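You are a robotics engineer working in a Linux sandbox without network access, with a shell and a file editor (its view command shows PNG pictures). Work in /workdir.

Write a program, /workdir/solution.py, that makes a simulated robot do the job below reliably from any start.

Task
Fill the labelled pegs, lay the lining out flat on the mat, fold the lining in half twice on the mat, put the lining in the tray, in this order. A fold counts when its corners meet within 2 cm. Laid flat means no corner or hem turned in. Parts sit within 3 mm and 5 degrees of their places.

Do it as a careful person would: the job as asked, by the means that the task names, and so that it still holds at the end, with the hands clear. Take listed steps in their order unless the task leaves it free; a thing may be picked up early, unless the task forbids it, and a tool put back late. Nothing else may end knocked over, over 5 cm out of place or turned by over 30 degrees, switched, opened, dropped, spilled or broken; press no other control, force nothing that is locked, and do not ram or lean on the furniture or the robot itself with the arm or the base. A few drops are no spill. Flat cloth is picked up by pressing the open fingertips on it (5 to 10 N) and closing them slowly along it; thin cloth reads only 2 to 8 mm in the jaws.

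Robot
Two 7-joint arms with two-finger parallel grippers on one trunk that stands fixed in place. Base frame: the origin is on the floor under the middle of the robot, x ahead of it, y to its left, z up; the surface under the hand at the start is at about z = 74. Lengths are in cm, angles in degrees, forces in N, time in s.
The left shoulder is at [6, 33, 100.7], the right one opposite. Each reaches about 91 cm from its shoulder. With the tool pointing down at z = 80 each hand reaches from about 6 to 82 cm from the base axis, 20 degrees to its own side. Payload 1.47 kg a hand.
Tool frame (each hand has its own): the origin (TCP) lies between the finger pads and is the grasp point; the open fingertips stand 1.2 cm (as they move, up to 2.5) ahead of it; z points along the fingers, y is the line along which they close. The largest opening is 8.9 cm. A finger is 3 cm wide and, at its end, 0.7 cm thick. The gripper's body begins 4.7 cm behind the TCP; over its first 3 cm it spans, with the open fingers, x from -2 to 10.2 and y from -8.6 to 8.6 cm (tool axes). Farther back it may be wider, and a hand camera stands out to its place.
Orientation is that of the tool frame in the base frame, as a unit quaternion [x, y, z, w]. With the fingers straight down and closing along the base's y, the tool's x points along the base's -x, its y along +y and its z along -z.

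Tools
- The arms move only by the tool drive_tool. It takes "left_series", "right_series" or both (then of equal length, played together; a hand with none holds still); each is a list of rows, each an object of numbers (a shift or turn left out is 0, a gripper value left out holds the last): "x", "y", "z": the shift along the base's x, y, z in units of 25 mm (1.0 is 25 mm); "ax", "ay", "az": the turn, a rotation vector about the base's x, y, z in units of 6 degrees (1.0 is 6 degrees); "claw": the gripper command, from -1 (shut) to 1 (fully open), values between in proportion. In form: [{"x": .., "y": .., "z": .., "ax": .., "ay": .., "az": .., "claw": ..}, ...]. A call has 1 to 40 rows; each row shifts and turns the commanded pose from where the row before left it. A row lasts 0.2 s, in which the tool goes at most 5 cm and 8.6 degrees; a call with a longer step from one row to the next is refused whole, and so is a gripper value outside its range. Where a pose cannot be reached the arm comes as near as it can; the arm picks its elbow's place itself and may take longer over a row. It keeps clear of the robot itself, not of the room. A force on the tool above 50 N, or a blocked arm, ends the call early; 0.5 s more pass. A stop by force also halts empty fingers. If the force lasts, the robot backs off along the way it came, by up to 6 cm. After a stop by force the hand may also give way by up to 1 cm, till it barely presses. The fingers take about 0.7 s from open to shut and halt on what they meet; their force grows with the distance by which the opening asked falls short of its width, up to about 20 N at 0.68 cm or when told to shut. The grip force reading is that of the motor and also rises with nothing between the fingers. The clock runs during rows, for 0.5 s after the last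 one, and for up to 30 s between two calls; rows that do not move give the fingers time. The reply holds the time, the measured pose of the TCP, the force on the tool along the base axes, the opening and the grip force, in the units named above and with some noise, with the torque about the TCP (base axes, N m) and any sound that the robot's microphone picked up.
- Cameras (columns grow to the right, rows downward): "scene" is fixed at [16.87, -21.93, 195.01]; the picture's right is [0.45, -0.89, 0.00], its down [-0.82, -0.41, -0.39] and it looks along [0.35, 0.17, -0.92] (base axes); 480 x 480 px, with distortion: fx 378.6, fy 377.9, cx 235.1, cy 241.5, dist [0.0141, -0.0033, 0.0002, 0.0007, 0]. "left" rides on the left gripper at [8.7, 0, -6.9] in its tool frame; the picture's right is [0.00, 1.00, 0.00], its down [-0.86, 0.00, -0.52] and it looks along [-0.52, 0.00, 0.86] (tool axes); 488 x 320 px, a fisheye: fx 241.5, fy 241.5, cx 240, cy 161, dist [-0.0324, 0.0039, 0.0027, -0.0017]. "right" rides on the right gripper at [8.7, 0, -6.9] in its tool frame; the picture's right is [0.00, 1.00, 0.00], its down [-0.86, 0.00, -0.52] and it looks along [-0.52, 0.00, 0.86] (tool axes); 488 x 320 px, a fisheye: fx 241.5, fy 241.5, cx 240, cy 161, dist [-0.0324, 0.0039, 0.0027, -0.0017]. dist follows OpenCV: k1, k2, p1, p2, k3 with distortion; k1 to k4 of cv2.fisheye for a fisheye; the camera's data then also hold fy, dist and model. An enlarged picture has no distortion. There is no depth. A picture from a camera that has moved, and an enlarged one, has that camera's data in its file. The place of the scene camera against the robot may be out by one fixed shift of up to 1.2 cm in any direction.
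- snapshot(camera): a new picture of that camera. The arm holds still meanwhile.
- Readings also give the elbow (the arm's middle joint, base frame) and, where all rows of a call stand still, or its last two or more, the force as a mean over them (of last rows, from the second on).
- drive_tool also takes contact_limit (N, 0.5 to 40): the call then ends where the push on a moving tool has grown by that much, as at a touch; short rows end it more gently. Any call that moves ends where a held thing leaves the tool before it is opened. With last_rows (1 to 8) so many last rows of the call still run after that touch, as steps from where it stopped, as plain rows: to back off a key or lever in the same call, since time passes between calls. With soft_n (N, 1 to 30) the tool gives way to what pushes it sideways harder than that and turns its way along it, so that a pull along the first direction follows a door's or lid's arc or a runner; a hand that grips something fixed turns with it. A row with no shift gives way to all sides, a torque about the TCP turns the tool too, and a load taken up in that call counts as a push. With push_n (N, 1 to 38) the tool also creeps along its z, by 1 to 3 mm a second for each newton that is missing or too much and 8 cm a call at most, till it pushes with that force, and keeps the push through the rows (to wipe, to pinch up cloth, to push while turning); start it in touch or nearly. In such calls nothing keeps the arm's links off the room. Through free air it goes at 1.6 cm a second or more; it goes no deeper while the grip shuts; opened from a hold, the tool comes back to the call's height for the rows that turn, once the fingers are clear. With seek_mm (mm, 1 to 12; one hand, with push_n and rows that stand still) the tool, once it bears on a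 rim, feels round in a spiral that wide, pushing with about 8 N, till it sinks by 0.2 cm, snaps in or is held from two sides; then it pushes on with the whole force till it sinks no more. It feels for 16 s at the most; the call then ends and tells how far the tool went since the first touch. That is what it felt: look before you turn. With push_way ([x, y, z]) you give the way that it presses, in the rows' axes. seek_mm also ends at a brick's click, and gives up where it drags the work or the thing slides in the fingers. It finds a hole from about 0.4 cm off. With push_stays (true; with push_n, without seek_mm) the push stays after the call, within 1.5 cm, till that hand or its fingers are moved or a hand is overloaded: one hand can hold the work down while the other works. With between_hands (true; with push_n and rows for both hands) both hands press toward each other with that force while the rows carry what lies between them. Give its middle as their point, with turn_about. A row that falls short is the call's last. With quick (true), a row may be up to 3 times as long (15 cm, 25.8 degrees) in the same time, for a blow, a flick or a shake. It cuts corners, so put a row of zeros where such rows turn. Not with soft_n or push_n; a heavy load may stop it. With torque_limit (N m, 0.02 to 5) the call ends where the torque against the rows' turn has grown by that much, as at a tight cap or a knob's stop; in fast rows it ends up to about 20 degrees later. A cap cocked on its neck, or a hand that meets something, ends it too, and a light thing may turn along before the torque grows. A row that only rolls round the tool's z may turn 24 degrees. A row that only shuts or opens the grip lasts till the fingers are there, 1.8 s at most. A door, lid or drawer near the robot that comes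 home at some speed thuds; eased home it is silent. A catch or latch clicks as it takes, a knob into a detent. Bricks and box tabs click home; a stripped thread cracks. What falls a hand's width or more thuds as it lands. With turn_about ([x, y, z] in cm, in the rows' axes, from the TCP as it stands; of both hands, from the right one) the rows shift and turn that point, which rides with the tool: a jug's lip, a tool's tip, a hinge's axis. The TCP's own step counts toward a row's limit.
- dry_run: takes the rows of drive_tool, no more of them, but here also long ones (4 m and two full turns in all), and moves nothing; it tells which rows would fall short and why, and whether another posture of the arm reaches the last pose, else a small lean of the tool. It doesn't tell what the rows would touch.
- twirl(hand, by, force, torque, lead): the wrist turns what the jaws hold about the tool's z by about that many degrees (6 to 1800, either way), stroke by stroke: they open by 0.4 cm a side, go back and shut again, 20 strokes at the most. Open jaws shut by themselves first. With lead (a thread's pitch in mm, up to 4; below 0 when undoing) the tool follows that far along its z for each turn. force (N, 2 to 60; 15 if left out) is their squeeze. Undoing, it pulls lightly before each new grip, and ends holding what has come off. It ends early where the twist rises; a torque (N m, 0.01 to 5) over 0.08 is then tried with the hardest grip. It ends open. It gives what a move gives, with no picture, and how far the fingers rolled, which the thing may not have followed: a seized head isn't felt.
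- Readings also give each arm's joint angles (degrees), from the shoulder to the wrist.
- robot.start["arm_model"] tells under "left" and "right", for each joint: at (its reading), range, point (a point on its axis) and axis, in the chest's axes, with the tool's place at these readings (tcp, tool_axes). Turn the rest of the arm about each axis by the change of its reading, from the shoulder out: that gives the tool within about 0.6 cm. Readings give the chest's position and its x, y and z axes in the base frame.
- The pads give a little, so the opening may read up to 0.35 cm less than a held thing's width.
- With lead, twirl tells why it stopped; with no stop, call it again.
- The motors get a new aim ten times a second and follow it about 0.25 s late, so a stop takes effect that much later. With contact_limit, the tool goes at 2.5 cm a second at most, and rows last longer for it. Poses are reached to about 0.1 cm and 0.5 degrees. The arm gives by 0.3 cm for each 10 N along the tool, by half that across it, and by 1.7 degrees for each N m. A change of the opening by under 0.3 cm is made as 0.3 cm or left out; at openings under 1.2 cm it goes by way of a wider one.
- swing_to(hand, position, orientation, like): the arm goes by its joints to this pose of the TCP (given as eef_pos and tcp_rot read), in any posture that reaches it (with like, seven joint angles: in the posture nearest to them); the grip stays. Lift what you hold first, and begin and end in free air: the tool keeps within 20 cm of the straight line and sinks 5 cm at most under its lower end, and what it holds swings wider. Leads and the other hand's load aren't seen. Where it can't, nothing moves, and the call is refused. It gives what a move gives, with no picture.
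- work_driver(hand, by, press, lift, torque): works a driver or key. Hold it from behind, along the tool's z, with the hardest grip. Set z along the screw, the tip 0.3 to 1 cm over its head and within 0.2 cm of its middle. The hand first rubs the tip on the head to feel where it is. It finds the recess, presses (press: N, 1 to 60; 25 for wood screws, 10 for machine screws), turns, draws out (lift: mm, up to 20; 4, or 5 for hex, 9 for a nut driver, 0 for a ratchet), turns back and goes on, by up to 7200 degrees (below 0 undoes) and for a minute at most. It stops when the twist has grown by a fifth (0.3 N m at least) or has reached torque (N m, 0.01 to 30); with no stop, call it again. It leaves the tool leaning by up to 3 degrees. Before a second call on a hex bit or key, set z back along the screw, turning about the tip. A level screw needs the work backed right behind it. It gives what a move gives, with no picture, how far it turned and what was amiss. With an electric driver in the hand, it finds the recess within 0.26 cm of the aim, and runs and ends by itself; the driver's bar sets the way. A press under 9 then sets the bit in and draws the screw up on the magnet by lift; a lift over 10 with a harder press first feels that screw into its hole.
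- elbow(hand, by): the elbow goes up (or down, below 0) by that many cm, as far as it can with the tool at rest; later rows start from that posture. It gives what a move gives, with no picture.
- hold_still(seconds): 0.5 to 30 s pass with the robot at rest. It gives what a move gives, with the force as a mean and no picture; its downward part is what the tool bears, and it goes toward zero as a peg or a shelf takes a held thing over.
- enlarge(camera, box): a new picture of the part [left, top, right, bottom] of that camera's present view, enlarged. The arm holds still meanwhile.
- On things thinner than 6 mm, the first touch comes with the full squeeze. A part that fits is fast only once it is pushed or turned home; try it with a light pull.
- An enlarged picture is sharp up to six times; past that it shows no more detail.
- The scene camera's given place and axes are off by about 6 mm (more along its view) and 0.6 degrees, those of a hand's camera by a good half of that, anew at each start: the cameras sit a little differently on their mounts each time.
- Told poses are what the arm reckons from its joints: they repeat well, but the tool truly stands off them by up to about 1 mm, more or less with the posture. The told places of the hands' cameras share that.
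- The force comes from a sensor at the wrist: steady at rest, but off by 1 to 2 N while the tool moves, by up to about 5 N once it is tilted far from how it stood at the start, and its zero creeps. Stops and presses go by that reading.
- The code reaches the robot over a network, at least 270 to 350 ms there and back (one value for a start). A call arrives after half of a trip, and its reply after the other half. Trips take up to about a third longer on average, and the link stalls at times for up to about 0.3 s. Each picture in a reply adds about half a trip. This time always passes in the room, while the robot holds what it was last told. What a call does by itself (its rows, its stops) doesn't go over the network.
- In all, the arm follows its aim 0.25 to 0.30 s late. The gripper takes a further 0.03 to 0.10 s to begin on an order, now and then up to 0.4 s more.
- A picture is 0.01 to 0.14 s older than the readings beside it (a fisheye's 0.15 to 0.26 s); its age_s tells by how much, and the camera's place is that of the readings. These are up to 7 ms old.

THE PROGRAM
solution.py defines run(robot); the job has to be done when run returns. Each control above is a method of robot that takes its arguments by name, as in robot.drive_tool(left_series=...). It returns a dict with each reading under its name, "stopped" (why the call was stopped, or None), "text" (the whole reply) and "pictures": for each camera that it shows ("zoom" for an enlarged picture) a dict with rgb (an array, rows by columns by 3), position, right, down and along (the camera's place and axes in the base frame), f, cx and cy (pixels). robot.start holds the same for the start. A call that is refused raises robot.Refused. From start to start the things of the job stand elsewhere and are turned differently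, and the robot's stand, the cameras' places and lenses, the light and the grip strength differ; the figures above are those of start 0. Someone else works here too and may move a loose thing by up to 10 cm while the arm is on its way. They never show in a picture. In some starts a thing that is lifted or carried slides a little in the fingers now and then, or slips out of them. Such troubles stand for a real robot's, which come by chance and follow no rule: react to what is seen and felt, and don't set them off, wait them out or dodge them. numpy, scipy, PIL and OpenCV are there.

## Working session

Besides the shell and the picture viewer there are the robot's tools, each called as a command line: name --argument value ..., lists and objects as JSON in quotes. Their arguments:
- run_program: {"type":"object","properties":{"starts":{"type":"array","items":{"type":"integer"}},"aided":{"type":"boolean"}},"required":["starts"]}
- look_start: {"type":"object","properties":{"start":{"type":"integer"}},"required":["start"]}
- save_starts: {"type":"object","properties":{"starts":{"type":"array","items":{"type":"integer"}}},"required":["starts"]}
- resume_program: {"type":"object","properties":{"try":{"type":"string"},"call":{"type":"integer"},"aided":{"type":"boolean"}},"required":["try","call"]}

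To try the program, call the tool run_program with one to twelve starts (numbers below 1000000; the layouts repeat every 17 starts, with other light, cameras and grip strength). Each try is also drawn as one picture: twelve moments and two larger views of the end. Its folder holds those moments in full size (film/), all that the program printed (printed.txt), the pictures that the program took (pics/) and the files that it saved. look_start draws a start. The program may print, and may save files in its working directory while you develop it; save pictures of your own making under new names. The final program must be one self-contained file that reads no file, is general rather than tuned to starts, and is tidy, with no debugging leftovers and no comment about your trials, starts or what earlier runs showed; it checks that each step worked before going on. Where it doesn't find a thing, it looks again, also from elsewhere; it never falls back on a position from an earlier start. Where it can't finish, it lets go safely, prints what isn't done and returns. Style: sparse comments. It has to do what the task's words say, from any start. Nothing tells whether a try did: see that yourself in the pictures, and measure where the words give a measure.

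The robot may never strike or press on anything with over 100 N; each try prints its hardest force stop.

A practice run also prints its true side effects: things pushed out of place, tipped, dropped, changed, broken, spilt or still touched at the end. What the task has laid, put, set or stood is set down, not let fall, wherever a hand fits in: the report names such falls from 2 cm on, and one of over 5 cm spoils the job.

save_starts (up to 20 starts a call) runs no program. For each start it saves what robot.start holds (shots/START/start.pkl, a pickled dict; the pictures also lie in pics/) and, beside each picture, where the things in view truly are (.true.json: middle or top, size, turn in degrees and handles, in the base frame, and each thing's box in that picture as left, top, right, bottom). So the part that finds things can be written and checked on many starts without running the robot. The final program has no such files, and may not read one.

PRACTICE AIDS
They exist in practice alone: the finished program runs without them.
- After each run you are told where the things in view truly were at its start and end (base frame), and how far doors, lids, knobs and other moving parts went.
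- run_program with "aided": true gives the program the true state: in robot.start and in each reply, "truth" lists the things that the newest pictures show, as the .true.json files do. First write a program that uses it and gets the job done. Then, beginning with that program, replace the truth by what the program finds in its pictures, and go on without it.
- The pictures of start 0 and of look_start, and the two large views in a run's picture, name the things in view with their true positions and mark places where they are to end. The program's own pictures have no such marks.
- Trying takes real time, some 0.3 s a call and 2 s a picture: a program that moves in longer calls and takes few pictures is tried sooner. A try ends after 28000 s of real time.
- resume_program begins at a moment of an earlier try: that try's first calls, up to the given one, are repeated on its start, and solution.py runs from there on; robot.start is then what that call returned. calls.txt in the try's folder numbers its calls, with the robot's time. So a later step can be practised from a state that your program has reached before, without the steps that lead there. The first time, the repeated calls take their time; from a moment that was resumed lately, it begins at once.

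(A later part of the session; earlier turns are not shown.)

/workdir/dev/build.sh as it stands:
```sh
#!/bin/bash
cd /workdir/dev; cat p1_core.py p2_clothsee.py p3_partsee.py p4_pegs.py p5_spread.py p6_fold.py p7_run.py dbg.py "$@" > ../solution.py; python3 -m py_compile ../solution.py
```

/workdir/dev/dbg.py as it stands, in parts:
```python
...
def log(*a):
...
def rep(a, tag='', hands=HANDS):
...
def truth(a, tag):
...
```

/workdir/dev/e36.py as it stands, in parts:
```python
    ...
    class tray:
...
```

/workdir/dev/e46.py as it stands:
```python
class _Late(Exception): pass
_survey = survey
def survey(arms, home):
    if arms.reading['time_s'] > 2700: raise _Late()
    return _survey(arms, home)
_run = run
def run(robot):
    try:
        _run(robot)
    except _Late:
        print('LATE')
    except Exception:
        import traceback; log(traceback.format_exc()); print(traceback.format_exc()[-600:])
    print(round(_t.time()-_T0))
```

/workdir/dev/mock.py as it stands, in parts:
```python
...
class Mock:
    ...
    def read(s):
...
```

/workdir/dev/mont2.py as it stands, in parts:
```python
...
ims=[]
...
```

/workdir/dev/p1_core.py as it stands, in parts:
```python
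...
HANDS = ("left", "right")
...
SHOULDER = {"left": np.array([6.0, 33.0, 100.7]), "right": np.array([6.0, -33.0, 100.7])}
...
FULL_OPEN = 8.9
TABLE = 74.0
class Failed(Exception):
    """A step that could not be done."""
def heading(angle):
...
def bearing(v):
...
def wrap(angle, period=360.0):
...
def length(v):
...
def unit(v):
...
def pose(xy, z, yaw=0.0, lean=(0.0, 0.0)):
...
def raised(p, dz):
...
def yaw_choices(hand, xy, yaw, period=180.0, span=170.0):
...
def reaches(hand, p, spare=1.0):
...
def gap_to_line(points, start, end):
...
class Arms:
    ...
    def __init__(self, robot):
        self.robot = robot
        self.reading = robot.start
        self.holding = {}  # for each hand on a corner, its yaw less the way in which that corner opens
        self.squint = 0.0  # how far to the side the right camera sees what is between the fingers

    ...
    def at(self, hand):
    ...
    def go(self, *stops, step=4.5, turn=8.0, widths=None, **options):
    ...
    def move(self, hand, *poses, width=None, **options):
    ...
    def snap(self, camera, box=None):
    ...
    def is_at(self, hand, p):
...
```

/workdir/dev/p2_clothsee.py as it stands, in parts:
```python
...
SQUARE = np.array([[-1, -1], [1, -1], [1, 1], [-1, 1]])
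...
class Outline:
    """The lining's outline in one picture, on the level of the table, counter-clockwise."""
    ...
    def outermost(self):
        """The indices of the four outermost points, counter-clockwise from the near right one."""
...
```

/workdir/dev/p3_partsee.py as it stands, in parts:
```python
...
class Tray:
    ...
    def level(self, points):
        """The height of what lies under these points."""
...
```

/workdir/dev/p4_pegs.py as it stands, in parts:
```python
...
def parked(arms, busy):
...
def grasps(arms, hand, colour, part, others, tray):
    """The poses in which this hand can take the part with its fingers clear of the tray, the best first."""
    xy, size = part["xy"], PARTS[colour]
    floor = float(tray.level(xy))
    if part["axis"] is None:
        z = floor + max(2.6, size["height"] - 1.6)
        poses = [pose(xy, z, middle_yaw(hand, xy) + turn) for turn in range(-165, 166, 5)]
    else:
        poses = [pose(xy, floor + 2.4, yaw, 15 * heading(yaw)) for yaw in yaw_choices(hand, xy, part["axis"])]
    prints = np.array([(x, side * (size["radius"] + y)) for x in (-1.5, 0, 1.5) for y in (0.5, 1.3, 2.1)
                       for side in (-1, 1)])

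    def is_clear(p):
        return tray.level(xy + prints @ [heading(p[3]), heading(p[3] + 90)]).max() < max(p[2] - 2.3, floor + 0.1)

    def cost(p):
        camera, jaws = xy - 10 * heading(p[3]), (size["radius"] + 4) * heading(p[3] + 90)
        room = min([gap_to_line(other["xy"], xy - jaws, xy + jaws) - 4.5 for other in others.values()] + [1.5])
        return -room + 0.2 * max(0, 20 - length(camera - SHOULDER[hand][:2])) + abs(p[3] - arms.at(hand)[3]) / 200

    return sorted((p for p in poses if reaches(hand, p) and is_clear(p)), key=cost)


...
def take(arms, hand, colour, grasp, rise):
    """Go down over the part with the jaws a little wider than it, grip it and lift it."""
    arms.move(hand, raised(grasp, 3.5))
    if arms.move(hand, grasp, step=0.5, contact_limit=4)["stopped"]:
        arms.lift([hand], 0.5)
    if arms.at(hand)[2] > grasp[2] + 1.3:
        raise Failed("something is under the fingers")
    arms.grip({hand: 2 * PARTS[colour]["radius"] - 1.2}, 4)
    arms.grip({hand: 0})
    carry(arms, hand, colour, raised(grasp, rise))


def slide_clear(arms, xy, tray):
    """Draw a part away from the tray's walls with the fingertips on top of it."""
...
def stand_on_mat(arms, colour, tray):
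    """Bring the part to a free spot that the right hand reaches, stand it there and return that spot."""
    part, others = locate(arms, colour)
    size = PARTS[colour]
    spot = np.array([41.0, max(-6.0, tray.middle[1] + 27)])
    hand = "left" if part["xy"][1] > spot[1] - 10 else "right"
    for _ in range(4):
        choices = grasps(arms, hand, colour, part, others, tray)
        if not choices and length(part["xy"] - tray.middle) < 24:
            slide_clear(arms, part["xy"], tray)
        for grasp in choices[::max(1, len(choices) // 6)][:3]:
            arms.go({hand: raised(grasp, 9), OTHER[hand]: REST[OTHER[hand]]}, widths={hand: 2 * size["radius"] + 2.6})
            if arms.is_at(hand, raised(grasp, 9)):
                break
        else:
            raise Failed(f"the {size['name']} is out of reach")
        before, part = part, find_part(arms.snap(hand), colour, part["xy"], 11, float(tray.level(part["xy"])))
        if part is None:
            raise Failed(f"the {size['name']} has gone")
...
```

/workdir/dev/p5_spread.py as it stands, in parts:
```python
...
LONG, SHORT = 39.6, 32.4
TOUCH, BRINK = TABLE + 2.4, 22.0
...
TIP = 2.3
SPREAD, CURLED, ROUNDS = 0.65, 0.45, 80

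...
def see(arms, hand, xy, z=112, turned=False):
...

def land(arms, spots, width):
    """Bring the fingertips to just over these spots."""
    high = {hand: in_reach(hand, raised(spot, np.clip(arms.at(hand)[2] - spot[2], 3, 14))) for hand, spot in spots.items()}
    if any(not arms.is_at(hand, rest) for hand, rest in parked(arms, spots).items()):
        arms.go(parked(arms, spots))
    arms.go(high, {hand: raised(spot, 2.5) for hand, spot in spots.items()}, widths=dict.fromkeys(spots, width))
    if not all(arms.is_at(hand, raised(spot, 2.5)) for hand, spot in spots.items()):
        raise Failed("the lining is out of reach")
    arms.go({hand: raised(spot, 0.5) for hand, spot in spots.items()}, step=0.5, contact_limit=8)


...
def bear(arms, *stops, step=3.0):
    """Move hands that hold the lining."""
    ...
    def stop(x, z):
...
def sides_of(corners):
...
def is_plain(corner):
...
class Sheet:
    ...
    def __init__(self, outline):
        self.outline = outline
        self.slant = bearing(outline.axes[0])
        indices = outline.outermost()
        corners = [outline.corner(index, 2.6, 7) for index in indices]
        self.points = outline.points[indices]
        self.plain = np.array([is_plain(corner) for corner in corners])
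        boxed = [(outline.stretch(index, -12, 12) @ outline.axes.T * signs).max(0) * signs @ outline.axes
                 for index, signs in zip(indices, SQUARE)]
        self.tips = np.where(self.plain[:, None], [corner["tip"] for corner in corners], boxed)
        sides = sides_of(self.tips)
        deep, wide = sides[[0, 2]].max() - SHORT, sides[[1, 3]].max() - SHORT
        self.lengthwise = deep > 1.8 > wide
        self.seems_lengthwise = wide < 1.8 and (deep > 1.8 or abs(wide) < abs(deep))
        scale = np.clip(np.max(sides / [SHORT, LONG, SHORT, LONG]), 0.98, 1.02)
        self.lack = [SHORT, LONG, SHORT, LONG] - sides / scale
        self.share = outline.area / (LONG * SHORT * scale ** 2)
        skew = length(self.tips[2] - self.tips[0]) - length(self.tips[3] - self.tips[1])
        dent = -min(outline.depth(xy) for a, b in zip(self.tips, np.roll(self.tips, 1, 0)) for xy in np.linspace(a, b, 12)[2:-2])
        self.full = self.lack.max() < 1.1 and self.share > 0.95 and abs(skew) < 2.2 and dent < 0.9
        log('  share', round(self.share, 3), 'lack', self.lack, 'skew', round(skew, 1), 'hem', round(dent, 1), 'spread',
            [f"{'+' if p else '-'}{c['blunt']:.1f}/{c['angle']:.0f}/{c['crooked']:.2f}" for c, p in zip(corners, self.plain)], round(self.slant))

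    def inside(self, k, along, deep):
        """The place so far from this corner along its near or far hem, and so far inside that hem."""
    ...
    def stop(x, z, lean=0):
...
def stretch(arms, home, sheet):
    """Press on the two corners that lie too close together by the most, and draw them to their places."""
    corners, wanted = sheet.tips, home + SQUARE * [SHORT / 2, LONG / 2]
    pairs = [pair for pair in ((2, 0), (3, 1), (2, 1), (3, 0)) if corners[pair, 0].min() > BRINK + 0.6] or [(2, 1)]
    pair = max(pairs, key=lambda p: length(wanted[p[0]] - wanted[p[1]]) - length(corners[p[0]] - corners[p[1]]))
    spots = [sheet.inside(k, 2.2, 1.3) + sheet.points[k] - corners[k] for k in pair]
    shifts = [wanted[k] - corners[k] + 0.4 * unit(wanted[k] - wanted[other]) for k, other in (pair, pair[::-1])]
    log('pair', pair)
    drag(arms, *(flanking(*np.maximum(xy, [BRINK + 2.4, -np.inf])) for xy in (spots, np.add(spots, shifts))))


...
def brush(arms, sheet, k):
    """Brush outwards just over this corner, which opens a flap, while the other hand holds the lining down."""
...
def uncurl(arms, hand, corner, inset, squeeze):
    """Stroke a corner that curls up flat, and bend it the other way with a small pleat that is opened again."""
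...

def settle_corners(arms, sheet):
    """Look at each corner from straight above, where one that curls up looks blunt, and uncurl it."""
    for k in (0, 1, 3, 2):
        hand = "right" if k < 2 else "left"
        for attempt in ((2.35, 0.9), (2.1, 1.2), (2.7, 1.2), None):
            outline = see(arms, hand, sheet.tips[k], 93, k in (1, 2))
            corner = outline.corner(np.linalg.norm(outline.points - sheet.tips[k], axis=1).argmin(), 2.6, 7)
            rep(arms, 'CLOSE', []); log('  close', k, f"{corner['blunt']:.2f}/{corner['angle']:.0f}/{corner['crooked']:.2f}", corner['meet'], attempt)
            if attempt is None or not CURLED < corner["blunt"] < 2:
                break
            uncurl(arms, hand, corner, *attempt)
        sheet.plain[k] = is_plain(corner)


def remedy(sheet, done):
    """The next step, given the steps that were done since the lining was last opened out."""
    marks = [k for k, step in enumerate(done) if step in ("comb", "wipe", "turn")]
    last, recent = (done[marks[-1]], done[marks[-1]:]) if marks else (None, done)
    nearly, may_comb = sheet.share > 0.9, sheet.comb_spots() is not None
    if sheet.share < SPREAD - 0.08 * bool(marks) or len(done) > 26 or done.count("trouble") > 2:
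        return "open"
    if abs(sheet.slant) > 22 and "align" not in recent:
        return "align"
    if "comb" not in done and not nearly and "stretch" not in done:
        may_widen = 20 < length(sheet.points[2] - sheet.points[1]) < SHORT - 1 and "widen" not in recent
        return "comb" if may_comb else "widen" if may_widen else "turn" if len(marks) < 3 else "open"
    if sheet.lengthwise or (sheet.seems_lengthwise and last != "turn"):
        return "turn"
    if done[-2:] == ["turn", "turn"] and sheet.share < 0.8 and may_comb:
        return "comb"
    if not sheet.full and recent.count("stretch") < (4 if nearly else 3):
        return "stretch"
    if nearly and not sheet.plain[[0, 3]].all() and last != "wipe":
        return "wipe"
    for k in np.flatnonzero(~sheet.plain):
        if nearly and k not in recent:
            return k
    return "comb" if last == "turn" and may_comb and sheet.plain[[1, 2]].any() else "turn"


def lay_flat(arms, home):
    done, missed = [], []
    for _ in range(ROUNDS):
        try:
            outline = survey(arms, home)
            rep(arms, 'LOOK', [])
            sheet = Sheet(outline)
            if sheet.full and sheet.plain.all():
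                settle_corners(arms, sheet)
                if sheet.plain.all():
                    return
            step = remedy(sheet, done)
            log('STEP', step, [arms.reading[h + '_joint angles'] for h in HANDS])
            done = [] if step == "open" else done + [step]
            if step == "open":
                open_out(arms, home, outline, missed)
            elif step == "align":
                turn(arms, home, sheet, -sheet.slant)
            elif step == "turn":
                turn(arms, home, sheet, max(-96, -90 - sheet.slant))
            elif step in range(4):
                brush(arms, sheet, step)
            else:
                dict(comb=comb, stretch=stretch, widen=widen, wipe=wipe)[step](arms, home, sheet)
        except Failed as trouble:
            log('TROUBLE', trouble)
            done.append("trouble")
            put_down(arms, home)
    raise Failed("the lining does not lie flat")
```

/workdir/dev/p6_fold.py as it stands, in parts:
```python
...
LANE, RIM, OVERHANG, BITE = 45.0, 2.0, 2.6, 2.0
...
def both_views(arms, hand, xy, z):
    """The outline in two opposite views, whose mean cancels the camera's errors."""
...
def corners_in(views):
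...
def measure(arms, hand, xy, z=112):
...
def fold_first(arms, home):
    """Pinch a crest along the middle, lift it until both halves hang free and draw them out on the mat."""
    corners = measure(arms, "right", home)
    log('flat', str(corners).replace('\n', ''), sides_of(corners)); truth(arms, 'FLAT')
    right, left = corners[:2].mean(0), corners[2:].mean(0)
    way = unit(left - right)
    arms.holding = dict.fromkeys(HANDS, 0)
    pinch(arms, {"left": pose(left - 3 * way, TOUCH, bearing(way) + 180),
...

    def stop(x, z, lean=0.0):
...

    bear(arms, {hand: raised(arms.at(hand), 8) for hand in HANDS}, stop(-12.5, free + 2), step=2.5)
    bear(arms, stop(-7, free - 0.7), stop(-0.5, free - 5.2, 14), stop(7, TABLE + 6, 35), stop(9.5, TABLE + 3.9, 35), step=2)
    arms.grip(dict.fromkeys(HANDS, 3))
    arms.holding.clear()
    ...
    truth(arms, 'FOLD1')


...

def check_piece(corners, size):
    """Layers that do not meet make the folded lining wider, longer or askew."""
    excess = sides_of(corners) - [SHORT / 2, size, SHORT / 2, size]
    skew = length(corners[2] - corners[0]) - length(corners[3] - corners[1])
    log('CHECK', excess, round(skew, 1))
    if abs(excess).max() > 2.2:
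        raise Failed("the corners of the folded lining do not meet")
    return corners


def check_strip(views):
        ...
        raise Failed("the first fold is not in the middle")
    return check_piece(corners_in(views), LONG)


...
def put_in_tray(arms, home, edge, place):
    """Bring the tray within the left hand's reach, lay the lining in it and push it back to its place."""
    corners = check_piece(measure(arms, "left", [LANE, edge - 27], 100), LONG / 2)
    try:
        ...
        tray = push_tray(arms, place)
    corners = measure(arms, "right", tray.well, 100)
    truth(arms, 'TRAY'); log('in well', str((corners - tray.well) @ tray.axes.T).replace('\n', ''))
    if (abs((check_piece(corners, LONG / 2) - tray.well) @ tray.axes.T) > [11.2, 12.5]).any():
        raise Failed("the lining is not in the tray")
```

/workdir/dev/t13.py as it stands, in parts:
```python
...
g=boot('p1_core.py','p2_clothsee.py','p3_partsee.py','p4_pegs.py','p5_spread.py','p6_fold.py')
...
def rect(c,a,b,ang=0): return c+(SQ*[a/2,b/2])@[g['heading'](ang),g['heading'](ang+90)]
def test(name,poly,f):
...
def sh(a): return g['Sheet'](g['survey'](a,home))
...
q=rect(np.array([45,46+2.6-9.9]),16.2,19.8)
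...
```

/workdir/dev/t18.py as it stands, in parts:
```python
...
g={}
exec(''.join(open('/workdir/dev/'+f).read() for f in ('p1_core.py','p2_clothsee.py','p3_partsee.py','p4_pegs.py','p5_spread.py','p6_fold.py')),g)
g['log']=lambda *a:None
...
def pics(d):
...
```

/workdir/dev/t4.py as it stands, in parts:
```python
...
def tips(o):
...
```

```bash
cd /workdir/dev; cp p4_pegs.py old9_p4.py; cp p5_spread.py old9_p5.py; cp p6_fold.py old9_p6.py; cp p1_core.py old9_p1.py
python3 - <<'EOF'
import re
def sub(fn, old, new):
    s = open(fn).read()
    assert s.count(old) == 1, (fn, old, s.count(old))
    open(fn, 'w').write(s.replace(old, new))

# ---- pegs
sub('p1_core.py', '''        self.squint = 0.0  #''', '''        self.blocked = []  # grasps on the way to which the fingers met something
        self.squint = 0.0  #''')
sub('p4_pegs.py', '''    prints = np.array([(x, side * (size["radius"] + y)) for x in (-1.5, 0, 1.5) for y in (0.5, 1.3, 2.1)
                       for side in (-1, 1)])

    def is_clear(p):
        return tray.level(xy + prints @ [heading(p[3]), heading(p[3] + 90)]).max() < max(p[2] - 2.3, floor + 0.1)

    def cost(p):
        camera, jaws = xy - 10 * heading(p[3]), (size["radius"] + 4) * heading(p[3] + 90)
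        room = min([gap_to_line(other["xy"], xy - jaws, xy + jaws) - 4.5 for other in others.values()] + [1.5])
        return -room + 0.2 * max(0, 20 - length(camera - SHOULDER[hand][:2])) + abs(p[3] - arms.at(hand)[3]) / 200

    return sorted((p for p in poses if reaches(hand, p) and is_clear(p)), key=cost)
''', '''
    def is_clear(p, margin=0.0):
        prints = np.array([(x * (1.5 + margin), side * (size["radius"] + y)) for x in (-1, 0, 1)
                           for y in (0.5, 1.3, 2.1 + margin) for side in (-1, 1)])
        return tray.level(xy + prints @ [heading(p[3]), heading(p[3] + 90)]).max() < max(p[2] - 2.3, floor + 0.1)

    def is_untried(p):
        return all(length(xy - q[:2]) > 2 or abs(wrap(p[3] - q[3], 180)) > 22 for q in arms.blocked)

    def cost(p):
        camera, jaws = xy - 10 * heading(p[3]), (size["radius"] + 4) * heading(p[3] + 90)
        room = min([gap_to_line(other["xy"], xy - jaws, xy + jaws) - 4.5 for other in others.values()] + [1.5])
        room += sum(is_clear(p, margin) for margin in (0.3, 0.6, 0.9, 1.2))
        return -room + 0.2 * max(0, 20 - length(camera - SHOULDER[hand][:2])) + abs(p[3] - arms.at(hand)[3]) / 200

    return sorted((p for p in poses if reaches(hand, p) and is_clear(p) and is_untried(p)), key=cost)
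''')
sub('p4_pegs.py', '''        raise Failed("something is under the fingers")''', '''        arms.blocked.append(grasp)
        raise Failed("something is under the fingers")''')
sub('p4_pegs.py', '''        if not choices and length(part["xy"] - tray.middle) < 24:
            slide_clear(arms, part["xy"], tray)
''', '''        if not choices:
            arms.blocked.clear()
            if length(part["xy"] - tray.middle) < 24:
                log('SLIDE CLEAR')
                slide_clear(arms, part["xy"], tray)
''')

# ---- corners
sub('p5_spread.py', '''SPREAD, CURLED, ROUNDS = 0.65, 0.45, 80''', '''SPREAD, CURLED, ROUNDS = 0.65, 0.5, 80''')
sub('p5_spread.py', '''        self.plain = np.array([is_plain(corner) for corner in corners])
''', '''        self.plain = np.array([is_plain(corner) for corner in corners])
        self.curled = [0.6 < corner["blunt"] < 2 and abs(corner["angle"] - 90) < 13 for corner in corners]
''')
sub('p5_spread.py', '''    spots = [sheet.inside(k, 2.2, 1.3) + sheet.points[k] - corners[k] for k in pair]
''', '''    spots = [sheet.inside(k, *np.add([2.2, 1.3], 1.1 * sheet.curled[k])) + sheet.points[k] - corners[k] for k in pair]
''')
s = open('p5_spread.py').read()
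a, b = s.index('def settle_corners'), s.index('def remedy')
s = s[:a] + '''def corner_near(outline, tip, way):
    """The corner that points this way near this place, and how far its tip is seen beyond its sides' meeting point."""
    index = ((outline.points - tip) @ way - 100 * (np.linalg.norm(outline.points - tip, axis=1) > 6)).argmax()
    return outline.corner(index, 2.6, 7), (outline.points[index] - outline.corner(index, 3.5, 8)["meet"]) @ way


def inspect_corner(arms, hand, tip, way):
    """A corner as seen from straight above, and its tip's height from a second look aslant."""
    yaw = yaw_choices(hand, tip, bearing(way), 360, 180)[0]
    arms.go({hand: pose(tip - 11 * way, 88, yaw, 25 * way), **parked(arms, [hand])}, widths={hand: FULL_OPEN})
    aslant = arms.snap(hand)
    corner, beyond = corner_near(see(arms, hand, tip, 93, way[0] > 0), tip, way)
    slope = length(aslant["position"][:2] - tip) / (aslant["position"][2] - TABLE)
    log('  aslant', round(corner_near(Outline(aslant), tip, way)[1], 2), round(beyond, 2), round(slope, 2))
    return corner, (corner_near(Outline(aslant), tip, way)[1] - beyond) / slope


def settle_corner(arms, sheet, k):
    """Uncurl this corner if it stands up from the mat."""
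    hand, way = "right" if k < 2 else "left", unit(SQUARE[k] @ sheet.outline.axes)
    for attempt in ((2.4, 1.2), (3.4, 1.2), (2.8, 1.4), (4.2, 1.2), None):
        corner, height = inspect_corner(arms, hand, sheet.tips[k], way)
        rep(arms, 'CLOSE', []); log('  close', k, f"{corner['blunt']:.2f}/{corner['angle']:.0f}/{corner['crooked']:.2f}", corner['meet'], attempt, 'height', round(height, 2))
        if attempt is None or corner["blunt"] > 2.2 or (corner["blunt"] < 0.8 and height < CURLED):
            break
        uncurl(arms, hand, corner, *attempt)
    sheet.plain[k] = is_plain(corner)


''' + s[b:]
open('p5_spread.py', 'w').write(s)
sub('p5_spread.py', '''                settle_corners(arms, sheet)
''', '''                for k in (0, 1, 3, 2):
                    settle_corner(arms, sheet, k)
''')
sub('p5_spread.py', '''                brush(arms, sheet, step)
''', '''                brush(arms, sheet, step)
                settle_corner(arms, sheet, step)
''')

# ---- folds
sub('p6_fold.py', '''    """Pinch a crest along the middle, lift it until both halves hang free and draw them out on the mat."""''',
 '''    """Pinch a crest along the middle, let both halves hang and draw them up over the table's edge."""''')
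sub('p6_fold.py', '''    bear(arms, {hand: raised(arms.at(hand), 8) for hand in HANDS}, stop(-12.5, free + 2), step=2.5)
    bear(arms, stop(-7, free - 0.7), stop(-0.5, free - 5.2, 14), stop(7, TABLE + 6, 35), stop(9.5, TABLE + 3.9, 35), step=2)
''', '''    off_table = BRINK - 2.4 - home[0]
    bear(arms, {hand: raised(arms.at(hand), 8) for hand in HANDS}, stop(-12.5, free + 2), step=2.5)
    bear(arms, stop(off_table, free + 2, 15), step=1.5)
    bear(arms, stop(off_table, free - 3.5, 15), step=1.5)
    rep(arms, 'over edge')
    bear(arms, stop(-12, free - 5, 15), stop(-0.5, free - 7, 18), stop(7, TABLE + 6, 35), stop(9.5, TABLE + 3.9, 35), step=2)
''')
sub('p6_fold.py', '''def check_piece(corners, size):
    """Layers that do not meet make the folded lining wider, longer or askew."""
    excess = sides_of(corners) - [SHORT / 2, size, SHORT / 2, size]
    skew = length(corners[2] - corners[0]) - length(corners[3] - corners[1])
    log('CHECK', excess, round(skew, 1))
    if abs(excess).max() > 2.2:
        raise Failed("the corners of the folded lining do not meet")
    return corners
''', '''def check_piece(views, size, loose=()):
    """Layers that do not meet make the folded lining wider or longer, or blunt at its loose corners."""
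    corners = corners_in(views)
    excess = sides_of(corners) - [SHORT / 2, size, SHORT / 2, size]
    blunt = [np.mean([outline.corner(outline.outermost()[k], 2.6, 7)["blunt"] for outline in views]) for k in loose]
    log('CHECK', excess, np.round(blunt, 2).tolist(), [round(np.mean([o.corner(o.outermost()[k], 2.6, 7)["blunt"] for o in views]), 2) for k in range(4)])
    if abs(excess).max() > 2.8 or max(blunt, default=0) > 0.85:
        raise Failed("the corners of the folded lining do not meet")
    return corners
''')
sub('p6_fold.py', '''    return check_piece(corners_in(views), LONG)''', '''    return check_piece(views, LONG, [0, 3])''')
sub('p6_fold.py', '''check_piece(measure(arms, "left", [LANE, edge - 27], 100), LONG / 2)''', '''check_piece(both_views(arms, "left", [LANE, edge - 27], 100), LONG / 2, [0])''')
sub('p6_fold.py', '''    corners = measure(arms, "right", tray.well, 100)
    truth(arms, 'TRAY'); log('in well', str((corners - tray.well) @ tray.axes.T).replace('\\n', ''))
    if (abs((check_piece(corners, LONG / 2) - tray.well) @ tray.axes.T) > [11.2, 12.5]).any():''', '''    views = both_views(arms, "right", tray.well, 100)
    truth(arms, 'TRAY'); log('in well', str((corners_in(views) - tray.well) @ tray.axes.T).replace('\\n', ''))
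    if (abs((check_piece(views, LONG / 2) - tray.well) @ tray.axes.T) > [11.2, 12.5]).any():''')
EOF
cat mock.py | head -80; cat t13.py; cat t18.py; grep -n -B3 -A3 "481\.\(7\|8\|9\)" ../*/076*84*/log.txt 2>/dev/null | cut -c1-250 | head -30; ls ..; ls ../runs 2>/dev/null | tail -3
```

```text
"""A kinematic stand-in for the robot with drawn pictures, to catch slips in the code."""
import sys, pickle, traceback, copy; sys.path.insert(0,'/workdir/dev')
from off import *
from scipy.spatial.transform import Rotation as R
class Mock:
    class Refused(Exception): pass
    def __init__(s, g, poly):
        s.g=g; s.poly=np.array(poly,float); s.t=0
        s.cam=load('/workdir/start0/pics/000_left.png')
        s.P={h:g['REST'][h][:3].copy() for h in g['HANDS']}; s.R={h:g['axes_of'](g['REST'][h]) for h in g['HANDS']}
        s.yaw={h:g['REST'][h][3] for h in g['HANDS']}; s.w={h:8.9 for h in g['HANDS']}
        s.start=s.read()
    def read(s):
        o=dict(time_s=round(s.t,1),stopped=None,text='')
        for h in s.P:
            o[h+'_eef_pos']=s.P[h].tolist(); o[h+'_tcp_rot']=R.from_matrix(s.R[h]).as_quat().tolist()
            o[h+'_grip_width']=max(s.w[h],0.45); o[h+'_finger_force']=0; o[h+'_wrist_force']=[0,0,0]; o[h+'_elbow']=[0,0,130]
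            j=(s.yaw[h]-s.g['middle_yaw'](h,s.P[h]))*s.g['SIDE'][h]
            if abs(j)>176: print('   J7',h,round(j),s.P[h],round(s.yaw[h]))
            o[h+'_joint angles']=[0]*6+[j]
        return o
    def drive_tool(s,left_series=None,right_series=None,**k):
        assert not(left_series and right_series) or len(left_series)==len(right_series)
        for h,rows in (('left',left_series),('right',right_series)):
            for r in rows or []:
                d=np.array([r.get(c,0) for c in 'xyz'])*2.5; a=np.array([r.get('a'+c,0) for c in 'xyz'])*6
                assert np.linalg.norm(d)<=5 and np.linalg.norm(a)<=8.6,(d,a)
                s.P[h]=s.P[h]+d; s.R[h]=R.from_rotvec(a,degrees=True).as_matrix()@s.R[h]; s.yaw[h]+=a[2]
                if 'claw' in r: assert abs(r['claw'])<=1; s.w[h]=(r['claw']+1)*4.45
        s.t+=0.2*len(left_series or right_series)+0.8
        return s.read()
    def elbow(s,**k): return s.read()
    def snapshot(s,camera):
        p=dict(s.cam); A=s.R[camera]
        p['position']=s.P[camera]+A@[8.7,0,-6.9]; p['right']=A@[0,1,0]; p['down']=A@[-.857,0,-.515]; p['along']=A@[-.515,0,.857]
        px=np.stack(np.meshgrid(np.arange(488),np.arange(320)),-1).astype(float)
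        xy=s.g['on_level'](p,px,74.2)[...,:2]
        rgb=np.zeros((320,488,3),np.uint8); rgb[:]=(72,105,91); rgb[xy[...,1]>44]=(200,190,180)
        rgb[(abs(xy-[41.5,-42])<[15,12.5]).all(-1)]=(60,80,160)
        rgb[s.inside(xy)]=(220,190,40); p['rgb']=rgb
        return dict(s.read(),pictures={camera:p})
    def inside(s,xy):
        m=np.zeros((1500,2000),np.uint8); cv2.fillPoly(m,[np.round((s.poly+[20,100])[:,::-1]*10).astype(np.int32)],1)
        i=np.clip(np.round((xy+[20,100])*10),0,[1499,1999]).astype(int); return m[i[...,0],i[...,1]]>0
    def enlarge(s,camera,box):
        o=s.snapshot(camera); o['pictures']={'zoom':o['pictures'][camera]}; return o
import sys; sys.path.insert(0,'/workdir/dev')
from mock import *
g=boot('p1_core.py','p2_clothsee.py','p3_partsee.py','p4_pegs.py','p5_spread.py','p6_fold.py')
g.update(log=lambda *a: print('    ',*a) if '-v' in sys.argv else None, rep=lambda a,tag='',hands=None: print('   ',tag,[(a.at(h).round(1).tolist(), round(g['spare_reach'](h,a.at(h)),1)) for h in (hands or [])]) if '-v' in sys.argv else None, truth=lambda *a:None, short=lambda c:'')
SQ=g['SQUARE']; home=np.array([40,-5.5])
def rect(c,a,b,ang=0): return c+(SQ*[a/2,b/2])@[g['heading'](ang),g['heading'](ang+90)]
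def test(name,poly,f):
    m=Mock(g,poly); a=g['Arms'](m)
    try: f(a); print(name,'ok',round(m.t))
    except g['Failed'] as e: print(name,'Failed:',e,round(m.t))
    except Exception: print(name,'CRASH'); traceback.print_exc()
def sh(a): return g['Sheet'](g['survey'](a,home))
test('widen',rect(home,36,26),lambda a:g['widen'](a,home,sh(a)))
q=rect(np.array([45,46+2.6-9.9]),16.2,19.8)
test('push',q,lambda a:g['push_tray'](a,np.array([40,-14])))
def f(a):
    t=g['find_tray'](a); t.middle=np.array([40,-14.])
    g['lay_in_well'](a,g['take_end'](a,q,46,19.8,4),t)
test('lay',q,f)
test('roll',q,lambda a:g['roll_flat'](a,np.array([45,48.6]),np.array([0,1.])))
test('tray',q,lambda a:g['put_in_tray'](a,home,46,np.array([41.5,-42])))
test('fold2',rect(np.array([45,46+2.6-19.8]),16.2,39.6),lambda a:g['fold_second'](a,home,46))
import sys,re,glob,json,numpy as np
from PIL import Image
g={}
exec(''.join(open('/workdir/dev/'+f).read() for f in ('p1_core.py','p2_clothsee.py','p3_partsee.py','p4_pegs.py','p5_spread.py','p6_fold.py')),g)
g['log']=lambda *a:None
np.set_printoptions(precision=1,suppress=True,linewidth=200)
def load(p):
    d=json.load(open(p[:-4]+'.json')); d['rgb']=np.array(Image.open(p).convert('RGB')); d['image']=g['balanced'](d['rgb'])[0]
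    for k in ('position','right','down','along'): d[k]=np.array(d[k],float)
    return d
def pics(d):
    files=[p for p in sorted(glob.glob(d+'/pics/*.png'), key=lambda p:int(p.split('/')[-1].split('_')[0])) if not p.split('/')[-1].startswith('000_')]
    calls=[float(l.split()[1]) for l in open(d+'/calls.txt') if re.search('snapshot|enlarge',l)]
    return list(zip(calls[::-1],files[::-1]))[::-1]
if __name__=='__main__':
  tag=sys.argv[1]
  for d in sorted(glob.glob('runs/07[2346]_start*')):
    P=pics(d)
    for m in re.finditer(r'^'+tag+r' t (\S+) gaps (\[[^]]*\])',open(d+'/log.txt').read(),re.M):
        t=float(m[1]); gaps=json.loads(m[2])
        try: V=[g['Outline'](load(p)) for tt,p in P if tt>t+0.2 and tt<t+30][:2]
        except Exception as e: print(d,'ERR',e); continue
        if len(V)<2: continue
        C=g['corners_in'](V); size=39.6 if tag=='FOLD1' else 19.8
        b=np.array([[o.corner(i,2.6,7)['blunt'] for i in o.outermost()] for o in V])
        gap=max(sorted(gaps)[:2]) if tag=='FOLD1' else max(gaps)
        print(d[5:].replace('_start','/'),gap,'ex',g['sides_of'](C)-[16.2,size,16.2,size],'blunt',b.mean(0))
67-STEP open [[8.8, 16.2, 1.6, 82.7, 2.4, 97.1, -169.9], [0.6, -1.2, -7.0, 107.6, -1.6, 89.3, -174.5]]
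68-corner {'tip': [50.1, 3.2], 'meet': [50.1, 3.2], 'inward': [-0.1, 1.0], 'crooked': 0.02, 'angle': 78.1, 'runs': [6.0, 4.8]} 17
69-[pinched] t479.8 r605 l[ 51.3   7.6  79.2 144.3] F[0.1 0.1 0.2] w0.44/20.8 [[50.0,19.4,76.3],[51.7,7.4,74.5],[40.8,20.2,74.1],[42.6,42.5,74.1]] 0.33
70:   !! 481.8 stopped in row 6 (left hand): the force on the tool passed its limit at 50 N (the readings are from after the stop); the commanded pose is now the measured one
71-TROUBLE the lining cannot be carried there
72-[LOOK] t497.8 r646  [[48.5,15.4,74.7],[49.9,11.8,75.3],[40.7,18.0,74.1],[43.1,42.3,74.1]] 0.3
73-  share 0.314 lack [16.2  3.  19.9  3.1] skew -1.2 hem 5.5 spread ['-0.7/70/0.20', '-0.3/113/0.18', '-0.0/164/0.11', '-10.7/14/0.22'] -10
__pycache__
dev
pics
runs
shots
solution.py
start0
tmp
076_start88
076_start89
076_start90
```

```bash
cd /workdir; grep -n -E "^ *[0-9]+ +4(7[0-9]|8[0-9])\." runs/076_start84/calls.txt | cut -c1-330 | head -14; sed -n 60,70p runs/076_start84/log.txt | cut -c1-260; python3 dev/t13.py
```

```text
229:229 477.9 s drive_tool
230:230 479.8 s drive_tool
231:231 481.8 s drive_tool
232:232 484.5 s drive_tool
233:233 487.0 s drive_tool
234:234 488.6 s drive_tool
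tail {'tip': [50.5, 2.2], 'meet': [50.5, 2.2], 'inward': [-0.1, 1.0], 'crooked': 0.08, 'angle': 76.8, 'runs': [7.0, 7.4]} 19
[pinched] t440.9 r547 r[  48.6    6.4   79.2 -136. ] F[ 0.  -0.2  0.3] w0.0/12.7 [[50.2,19.9,76.4],[48.6,4.5,74.1],[40.8,20.6,74.1],[43.0,42.6,76.5]] 0.33
TROUBLE the lining is not in the fingers
UNTWIST left [131.3, 14.5, -144.9, 141.3, 10.3, 51.3, -65.4] [144.2, 18.9, -143.3, 118.1, 10.7, 93.3, -147.9]
  now [4.4, -14.4, 2.5, 118.1, 2.4, 92.3, -138.7] [ 39.   28.  104.   34.9 -16.2   0.1] 455.1
[LOOK] t461.1 r570  [[50.2,19.9,76.4],[48.6,4.5,74.1],[40.8,20.5,74.1],[42.6,42.5,74.1]] 0.35
  share 0.336 lack [19.9 -0.6 20.5  0.4] skew -1.1 hem 5.2 spread ['-0.1/114/0.09', '+0.5/83/0.08', '-0.2/154/0.17', '-2.7/35/0.21'] -8
STEP open [[8.8, 16.2, 1.6, 82.7, 2.4, 97.1, -169.9], [0.6, -1.2, -7.0, 107.6, -1.6, 89.3, -174.5]]
corner {'tip': [50.1, 3.2], 'meet': [50.1, 3.2], 'inward': [-0.1, 1.0], 'crooked': 0.02, 'angle': 78.1, 'runs': [6.0, 4.8]} 17
[pinched] t479.8 r605 l[ 51.3   7.6  79.2 144.3] F[0.1 0.1 0.2] w0.44/20.8 [[50.0,19.4,76.3],[51.7,7.4,74.5],[40.8,20.2,74.1],[42.6,42.5,74.1]] 0.33
   !! 481.8 stopped in row 6 (left hand): the force on the tool passed its limit at 50 N (the readings are from after the stop); the commanded pose is now the measured one
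widen ok 11
push Failed: the tray does not slide 231
lay ok 54
roll ok 22
tray Failed: the tray does not slide 250
fold2 ok 49
```

```bash
cd /workdir; ls runs/076_start84 runs/076_start84/film | head -30; python3 - <<'EOF'
import sys; sys.path.insert(0,'dev')
from t18 import *
for t,p in pics('runs/076_start84'):
    if 455<t<500: print(t,p)
EOF
grep -h "passed its limit\|blocked" runs/07[0-6]*/log.txt | cut -c1-110 | sort | uniq -c | head -20; grep -l "passed its limit" runs/07[0-6]*/log.txt
```

```text
runs/076_start84:
calls.txt
film
film.png
log.txt
pics
printed.txt
solution.py

runs/076_start84/film:
00_0s.png
01_52s.png
02_89s.png
03_149s.png
04_210s.png
05_325s.png
06_450s.png
07_658s.png
08_771s.png
09_948s.png
10_1112s.png
11_1346s.png
458.2 runs/076_start84/pics/265_right.png
461.5 runs/076_start84/pics/267_left.png
462.1 runs/076_start84/pics/268_zoom.png
494.0 runs/076_start84/pics/279_right.png
498.2 runs/076_start84/pics/281_left.png
498.8 runs/076_start84/pics/282_zoom.png
      1    !! 1220.9 stopped in row 11 (left hand): the force on the tool passed its limit at 50 N (the readings are f
      1    !! 1375.5 stopped in row 19 (right hand): the arm was blocked; the commanded pose is now the measured one
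      1    !! 1891.9 stopped in row 19 (left hand): the arm was blocked; the commanded pose is now the measured one
      1    !! 2312.6 stopped in row 40 (right hand): the arm was blocked; the commanded pose is now the measured one
      1    !! 2490.7 stopped in row 19 (right hand): the arm was blocked; the commanded pose is now the measured one
      1    !! 394.4 stopped in row 40 (right hand): the force on the tool passed its limit at 50 N (the readings are f
      1    !! 481.0 stopped in row 1 (left hand): the arm was blocked (arm near the robot's body); the commanded pose 
      1    !! 481.8 stopped in row 6 (left hand): the force on the tool passed its limit at 50 N (the readings are fro
      1    !! 481.9 stopped in row 1 (left hand): the arm was blocked (arm near the robot's body); the commanded pose 
      1    !! 607.7 stopped in row 14 (left hand): the arm was blocked; the commanded pose is now the measured one
      1    !! 673.6 stopped in row 2 (left hand): the force on the tool passed its limit at 50 N (the readings are fro
      1    !! 706.2 stopped in row 1 (right hand): the arm was blocked (arm near the robot's body); the commanded pose
      1    !! 781.4 stopped in row 12 (left hand): the arm was blocked (forearm on the robot's body); the commanded po
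      1    !! 786.3 stopped in row 18 (right hand): the arm was blocked; the commanded pose is now the measured one
      1    !! 799.5 stopped in row 12 (left hand): the arm was blocked (forearm on the robot's body); the commanded po
      1    !! 902.1 stopped in row 13 (left hand): the arm was blocked (forearm on the robot's body); the commanded po
      1    !! 962.6 stopped in row 12 (left hand): the arm was blocked (forearm on the robot's body); the commanded po
runs/070_start64/log.txt
runs/072_start68/log.txt
runs/074_start74/log.txt
runs/076_start84/log.txt
```

```bash
cd /workdir; python3 dev/mont2.py tmp/m.png 2 700 runs/076_start84/film/06_450s.png runs/076_start84/pics/267_left.png; for r in 070_start64 072_start68 074_start74; do grep -B3 "passed its limit" runs/$r/log.txt | cut -c1-170; echo; done; grep -l "blocked" runs/07[0-6]*/log.txt | tr '\n' ' '; grep -B2 "blocked" runs/07[46]*/log.txt | cut -c1-220
```

```text
  share 0.722 lack [-0.6 13.1  0.6  1.4] skew 8.8 hem 5.2 spread ['-0.9/81/0.09', '-0.1/125/0.06', '+0.1/88/0.04', '+0.1/92/0.05'] 3
STEP turn [[37.5, -13.7, -26.0, 119.7, -1.2, 89.6, -157.2], [36.4, 11.0, -3.8, 79.2, 5.5, 99.1, -148.4]]
turn 14 [41.  -5.9] -93
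   !! 394.4 stopped in row 40 (right hand): the force on the tool passed its limit at 50 N (the readings are from after the stop); the commanded pose is now the measured 

STEP open [[7.4, -14.2, -0.2, 124.4, 2.0, 85.5, -163.3], [7.2, 18.2, 29.4, 69.3, 0.6, 107.5, -143.9]]
corner {'tip': [29.8, -17.5], 'inward': [0.8, 0.6], 'crooked': 0.02, 'angle': 89.4, 'runs': [11.2, 12.2]} 3
[pinched] t1218.0 r2775 l[ 31.7 -13.3  79.1 174.8] F[-0.1 -0.1 -0.2] w0.44/28.4 [[41.6,9.9,74.1],[45.2,-17.7,74.1],[44.1,-19.2,74.1],[45.4,9.7,74.1]] 0.32
   !! 1220.9 stopped in row 11 (left hand): the force on the tool passed its limit at 50 N (the readings are from after the stop); the commanded pose is now the measured 

  share 0.96 lack [0.2 0.6 0.  0.4] skew -0.3 hem 0.6 spread ['-0.3/120/0.09', '+0.5/85/0.08', '+0.5/89/0.05', '+0.2/89/0.04'] 1
STEP 0 [[4.5, -14.2, 2.5, 124.3, 2.4, 85.7, -163.5], [46.8, 39.0, -23.6, 35.9, 24.8, 120.0, -143.9]]
[brushed] t672.4 r1287 l[ 47.1   7.9  76.6 136.2] F[-3.1 -2.6  3.7] w0.0/22.1 r[  23.9  -16.4   76.7 -223.5] F[3.5 2.6 0.4] w0.0/19.7 [[21.5,18.0,74.1],[24.3,-16.2,74.0],
   !! 673.6 stopped in row 2 (left hand): the force on the tool passed its limit at 50 N (the readings are from after the stop); the commanded pose is now the measured on

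runs/070_start64/log.txt runs/072_start67/log.txt runs/072_start68/log.txt runs/072_start72/log.txt runs/073_start70/log.txt runs/076_start82/log.txt runs/076_start82/log.txt-  share 0.984 lack [0.  0.2 0.5 0.2] skew -0.8 hem 0.3 spread ['+0.2/89/0.03', '-1.4/89/0.06', '+0.3/98/0.07', '-1.5/98/0.12'] -1
runs/076_start82/log.txt-STEP wipe [[-30.8, -17.5, 33.6, 124.1, 9.7, 86.7, -171.5], [34.8, 38.6, 7.8, 35.4, 6.2, 118.1, -136.0]]
runs/076_start82/log.txt:   !! 1891.9 stopped in row 19 (left hand): the arm was blocked; the commanded pose is now the measured one
```

View /workdir/tmp/m.png

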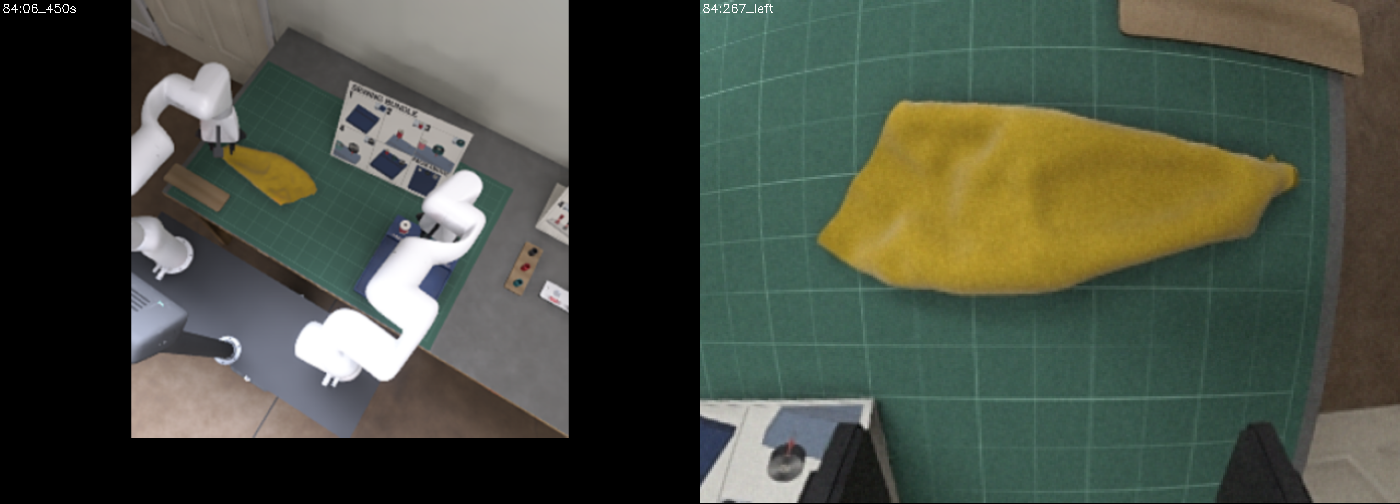

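```bash
cd /workdir; cat > dev/t19.py <<'EOF'
exec(open('/workdir/dev/t13.py').read().split("test('widen'")[0])
def f(a):
    s=sh(a)
    for k in range(4): g['settle_corner'](a,s,k)
    print(s.plain)
test('settle',rect(home,32.4,39.6),f)
test('settle2',rect(home,32.4,39.6,15),f)
test('fold1',rect(home,32.4,39.6),lambda a:g['fold_first'](a,home))
test('stretch',rect(home,31,39.6),lambda a:g['stretch'](a,home,sh(a)))
q=rect(np.array([45,46+2.6-9.9]),16.2,19.8)
test('fold2',rect(np.array([45,46+2.6-19.8]),16.2,39.6),lambda a:g['fold_second'](a,home,46))
def f(a):
    t=g['find_tray'](a); t.middle=np.array([41.5,-42.])
    for xy in ([40,-33.1],[40,-32.7],[36,-42]):
        c=g['grasps'](a,'right','teal',dict(xy=np.array(xy),axis=None),{},t); print(xy,[round(p[3]) for p in c[:12]],len(c))
test('grasps',q,f)
EOF
python3 dev/t19.py -v 2>&1 | cut -c1-200 | grep -v "CLOSE"
```

```text
       share 0.994 lack [ 0.09 -0.    0.09  0.46] skew 0.0 hem 0.1 spread ['+0.1/92/0.05', '+0.2/88/0.05', '+0.2/88/0.05', '+0.1/92/0.05'] 0
       aslant -0.11 -0.07 1.32
       close 0 0.09/90/0.03 [ 23.74 -25.31] (2.4, 1.2) height -0.02
       aslant -0.1 -0.07 1.32
       close 1 0.08/90/0.03 [ 56.25 -25.31] (2.4, 1.2) height -0.02
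   J7 right -187 [ 46. -38. 102.] -1
   J7 right -187 [ 46. -38. 102.] -1
   J7 right -187 [ 46. -38. 102.] -1
   J7 right -187 [ 46. -38. 102.] -1
       aslant -0.11 -0.06 1.32
       close 2 0.06/90/0.03 [56.25 14.32] (2.4, 1.2) height -0.04
   J7 right -187 [ 46. -38. 102.] -1
   J7 right -187 [ 46. -38. 102.] -1
   J7 right -187 [ 46. -38. 102.] -1
   J7 right -187 [ 46. -38. 102.] -1
       aslant -0.1 -0.08 1.32
       close 3 0.13/90/0.03 [23.73 14.31] (2.4, 1.2) height -0.01
[ True  True  True  True]
settle ok 34
       share 0.994 lack [0.09 0.12 0.   0.17] skew -0.0 hem 0.2 spread ['+0.3/90/0.04', '+0.2/91/0.04', '+0.3/89/0.06', '+0.3/89/0.05'] 15
       aslant -0.09 -0.19 1.32
       close 0 0.23/89/0.03 [ 29.46 -28.97] (2.4, 1.2) height 0.07
       aslant -0.1 -0.1 1.32
       close 1 0.09/91/0.03 [ 60.81 -20.46] (2.4, 1.2) height 0.0
   J7 right -186 [ 46. -38. 102.] -1
   J7 right -186 [ 46. -38. 102.] -1
   J7 right -186 [ 46. -38. 102.] -1
   J7 right -186 [ 46. -38. 102.] -1
       aslant -0.17 -0.13 1.32
       close 2 0.11/90/0.04 [50.54 17.88] (2.4, 1.2) height -0.03
   J7 right -186 [ 46. -38. 102.] -1
   J7 right -186 [ 46. -38. 102.] -1
   J7 right -186 [ 46. -38. 102.] -1
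   J7 right -186 [ 46. -38. 102.] -1
       aslant -0.04 -0.06 1.32
       close 3 0.14/90/0.03 [19.13  9.4 ] (2.4, 1.2) height 0.02
[ True  True  True  True]
settle2 ok 34
     flat [[ 23.81 -25.24] [ 56.2  -25.23] [ 56.19  14.24] [ 23.8   14.23]] [32.39 39.47 32.39 39.47]
    pinched [([40.0, 11.2, 79.9, 270.0, -0.0, -0.0], 31.6), ([40.0, -22.2, 79.9, -90.0, 0.0, 0.0], 36.3)]
    over edge []
fold1 ok 36
       share 0.952 lack [1.38 0.   1.38 0.27] skew -0.0 hem 0.1 spread ['+0.1/91/0.06', '+0.1/89/0.05', '+0.1/89/0.05', '+0.0/91/0.06'] 0
     pair (2, 0)
    dragged [([55.1, 12.4, 76.9, 90.0, -0.0, 0.0], 18.9), ([24.9, -23.4, 76.9, -90.0, -0.0, 0.0], 51.0)]
stretch ok 12
     WIDTHS [16.28, 16.29, 16.27]
     CHECK [-0.03 -0.22 -0.06 -0.23] [0.09, 0.34] [np.float64(0.09), np.float64(0.14), np.float64(0.24), np.float64(0.34)]
    dragged [([45.0, 39.5, 76.9, 180.0, -0.0, 0.0], 32.6)]
     piece [[36.93  9.  ] [53.06  8.99] [53.14 48.5 ] [36.87 48.51]] [16.13 39.51 16.28 39.51] end [45.  48.6]
    faces [([43.2, 48.8, 74.5, 180.0, -0.0, -75.0], 12.8)]
    upright [([43.2, 28.7, 93.7, 180.0, -0.0, -0.0], 29.9)]
    down [([43.0, 9.2, 77.1, 180.0, 0.0, 45.0], 15.5)]
fold2 ok 49
[40, -33.1] [-90, -270, -85, -95, -265, -275, -80, -100, -260, -75, -280, -105] 14
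[40, -32.7] [-89, -269, -84, -94, -264, -274, -79, -99, -259, -279] 10
[36, -42] [-32, -37, -42, -47, -52, -57, -62, -67, -72, -77, -82, -87] 67
grasps ok 1
```

```bash
cd /workdir/dev; python3 - <<'EOF'
def sub(fn, old, new):
    s = open(fn).read()
    assert s.count(old) == 1, (fn, old, s.count(old))
    open(fn, 'w').write(s.replace(old, new))
sub('p5_spread.py', '''def land(arms, spots, width):''', '''def make_room(arms, busy):
    if any(not arms.is_at(hand, rest) for hand, rest in parked(arms, busy).items()):
        arms.go(parked(arms, busy))


def land(arms, spots, width):''')
sub('p5_spread.py', '''    if any(not arms.is_at(hand, rest) for hand, rest in parked(arms, spots).items()):
        arms.go(parked(arms, spots))
    arms.go(high''', '''    make_room(arms, spots)
    arms.go(high''')
sub('p5_spread.py', '''    arms.go({hand: pose(tip - 11 * way, 88, yaw, 25 * way), **parked(arms, [hand])}, widths={hand: FULL_OPEN})
''', '''    make_room(arms, [hand])
    arms.move(hand, pose(tip - 11 * way, 88, yaw, 25 * way), width=FULL_OPEN)
''')
EOF
sed 's/2700/1500/' e46.py > e47.py; ./build.sh e47.py; cd ..; python3 dev/t19.py | grep -v J7
```

```text
[ True  True  True  True]
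settle ok 37
[ True  True  True  True]
settle2 ok 37
fold1 ok 36
stretch ok 12
fold2 ok 49
[40, -33.1] [-90, -270, -85, -95, -265, -275, -80, -100, -260, -75, -280, -105] 14
[40, -32.7] [-89, -269, -84, -94, -264, -274, -79, -99, -259, -279] 10
[36, -42] [-32, -37, -42, -47, -52, -57, -62, -67, -72, -77, -82, -87] 67
grasps ok 1
```

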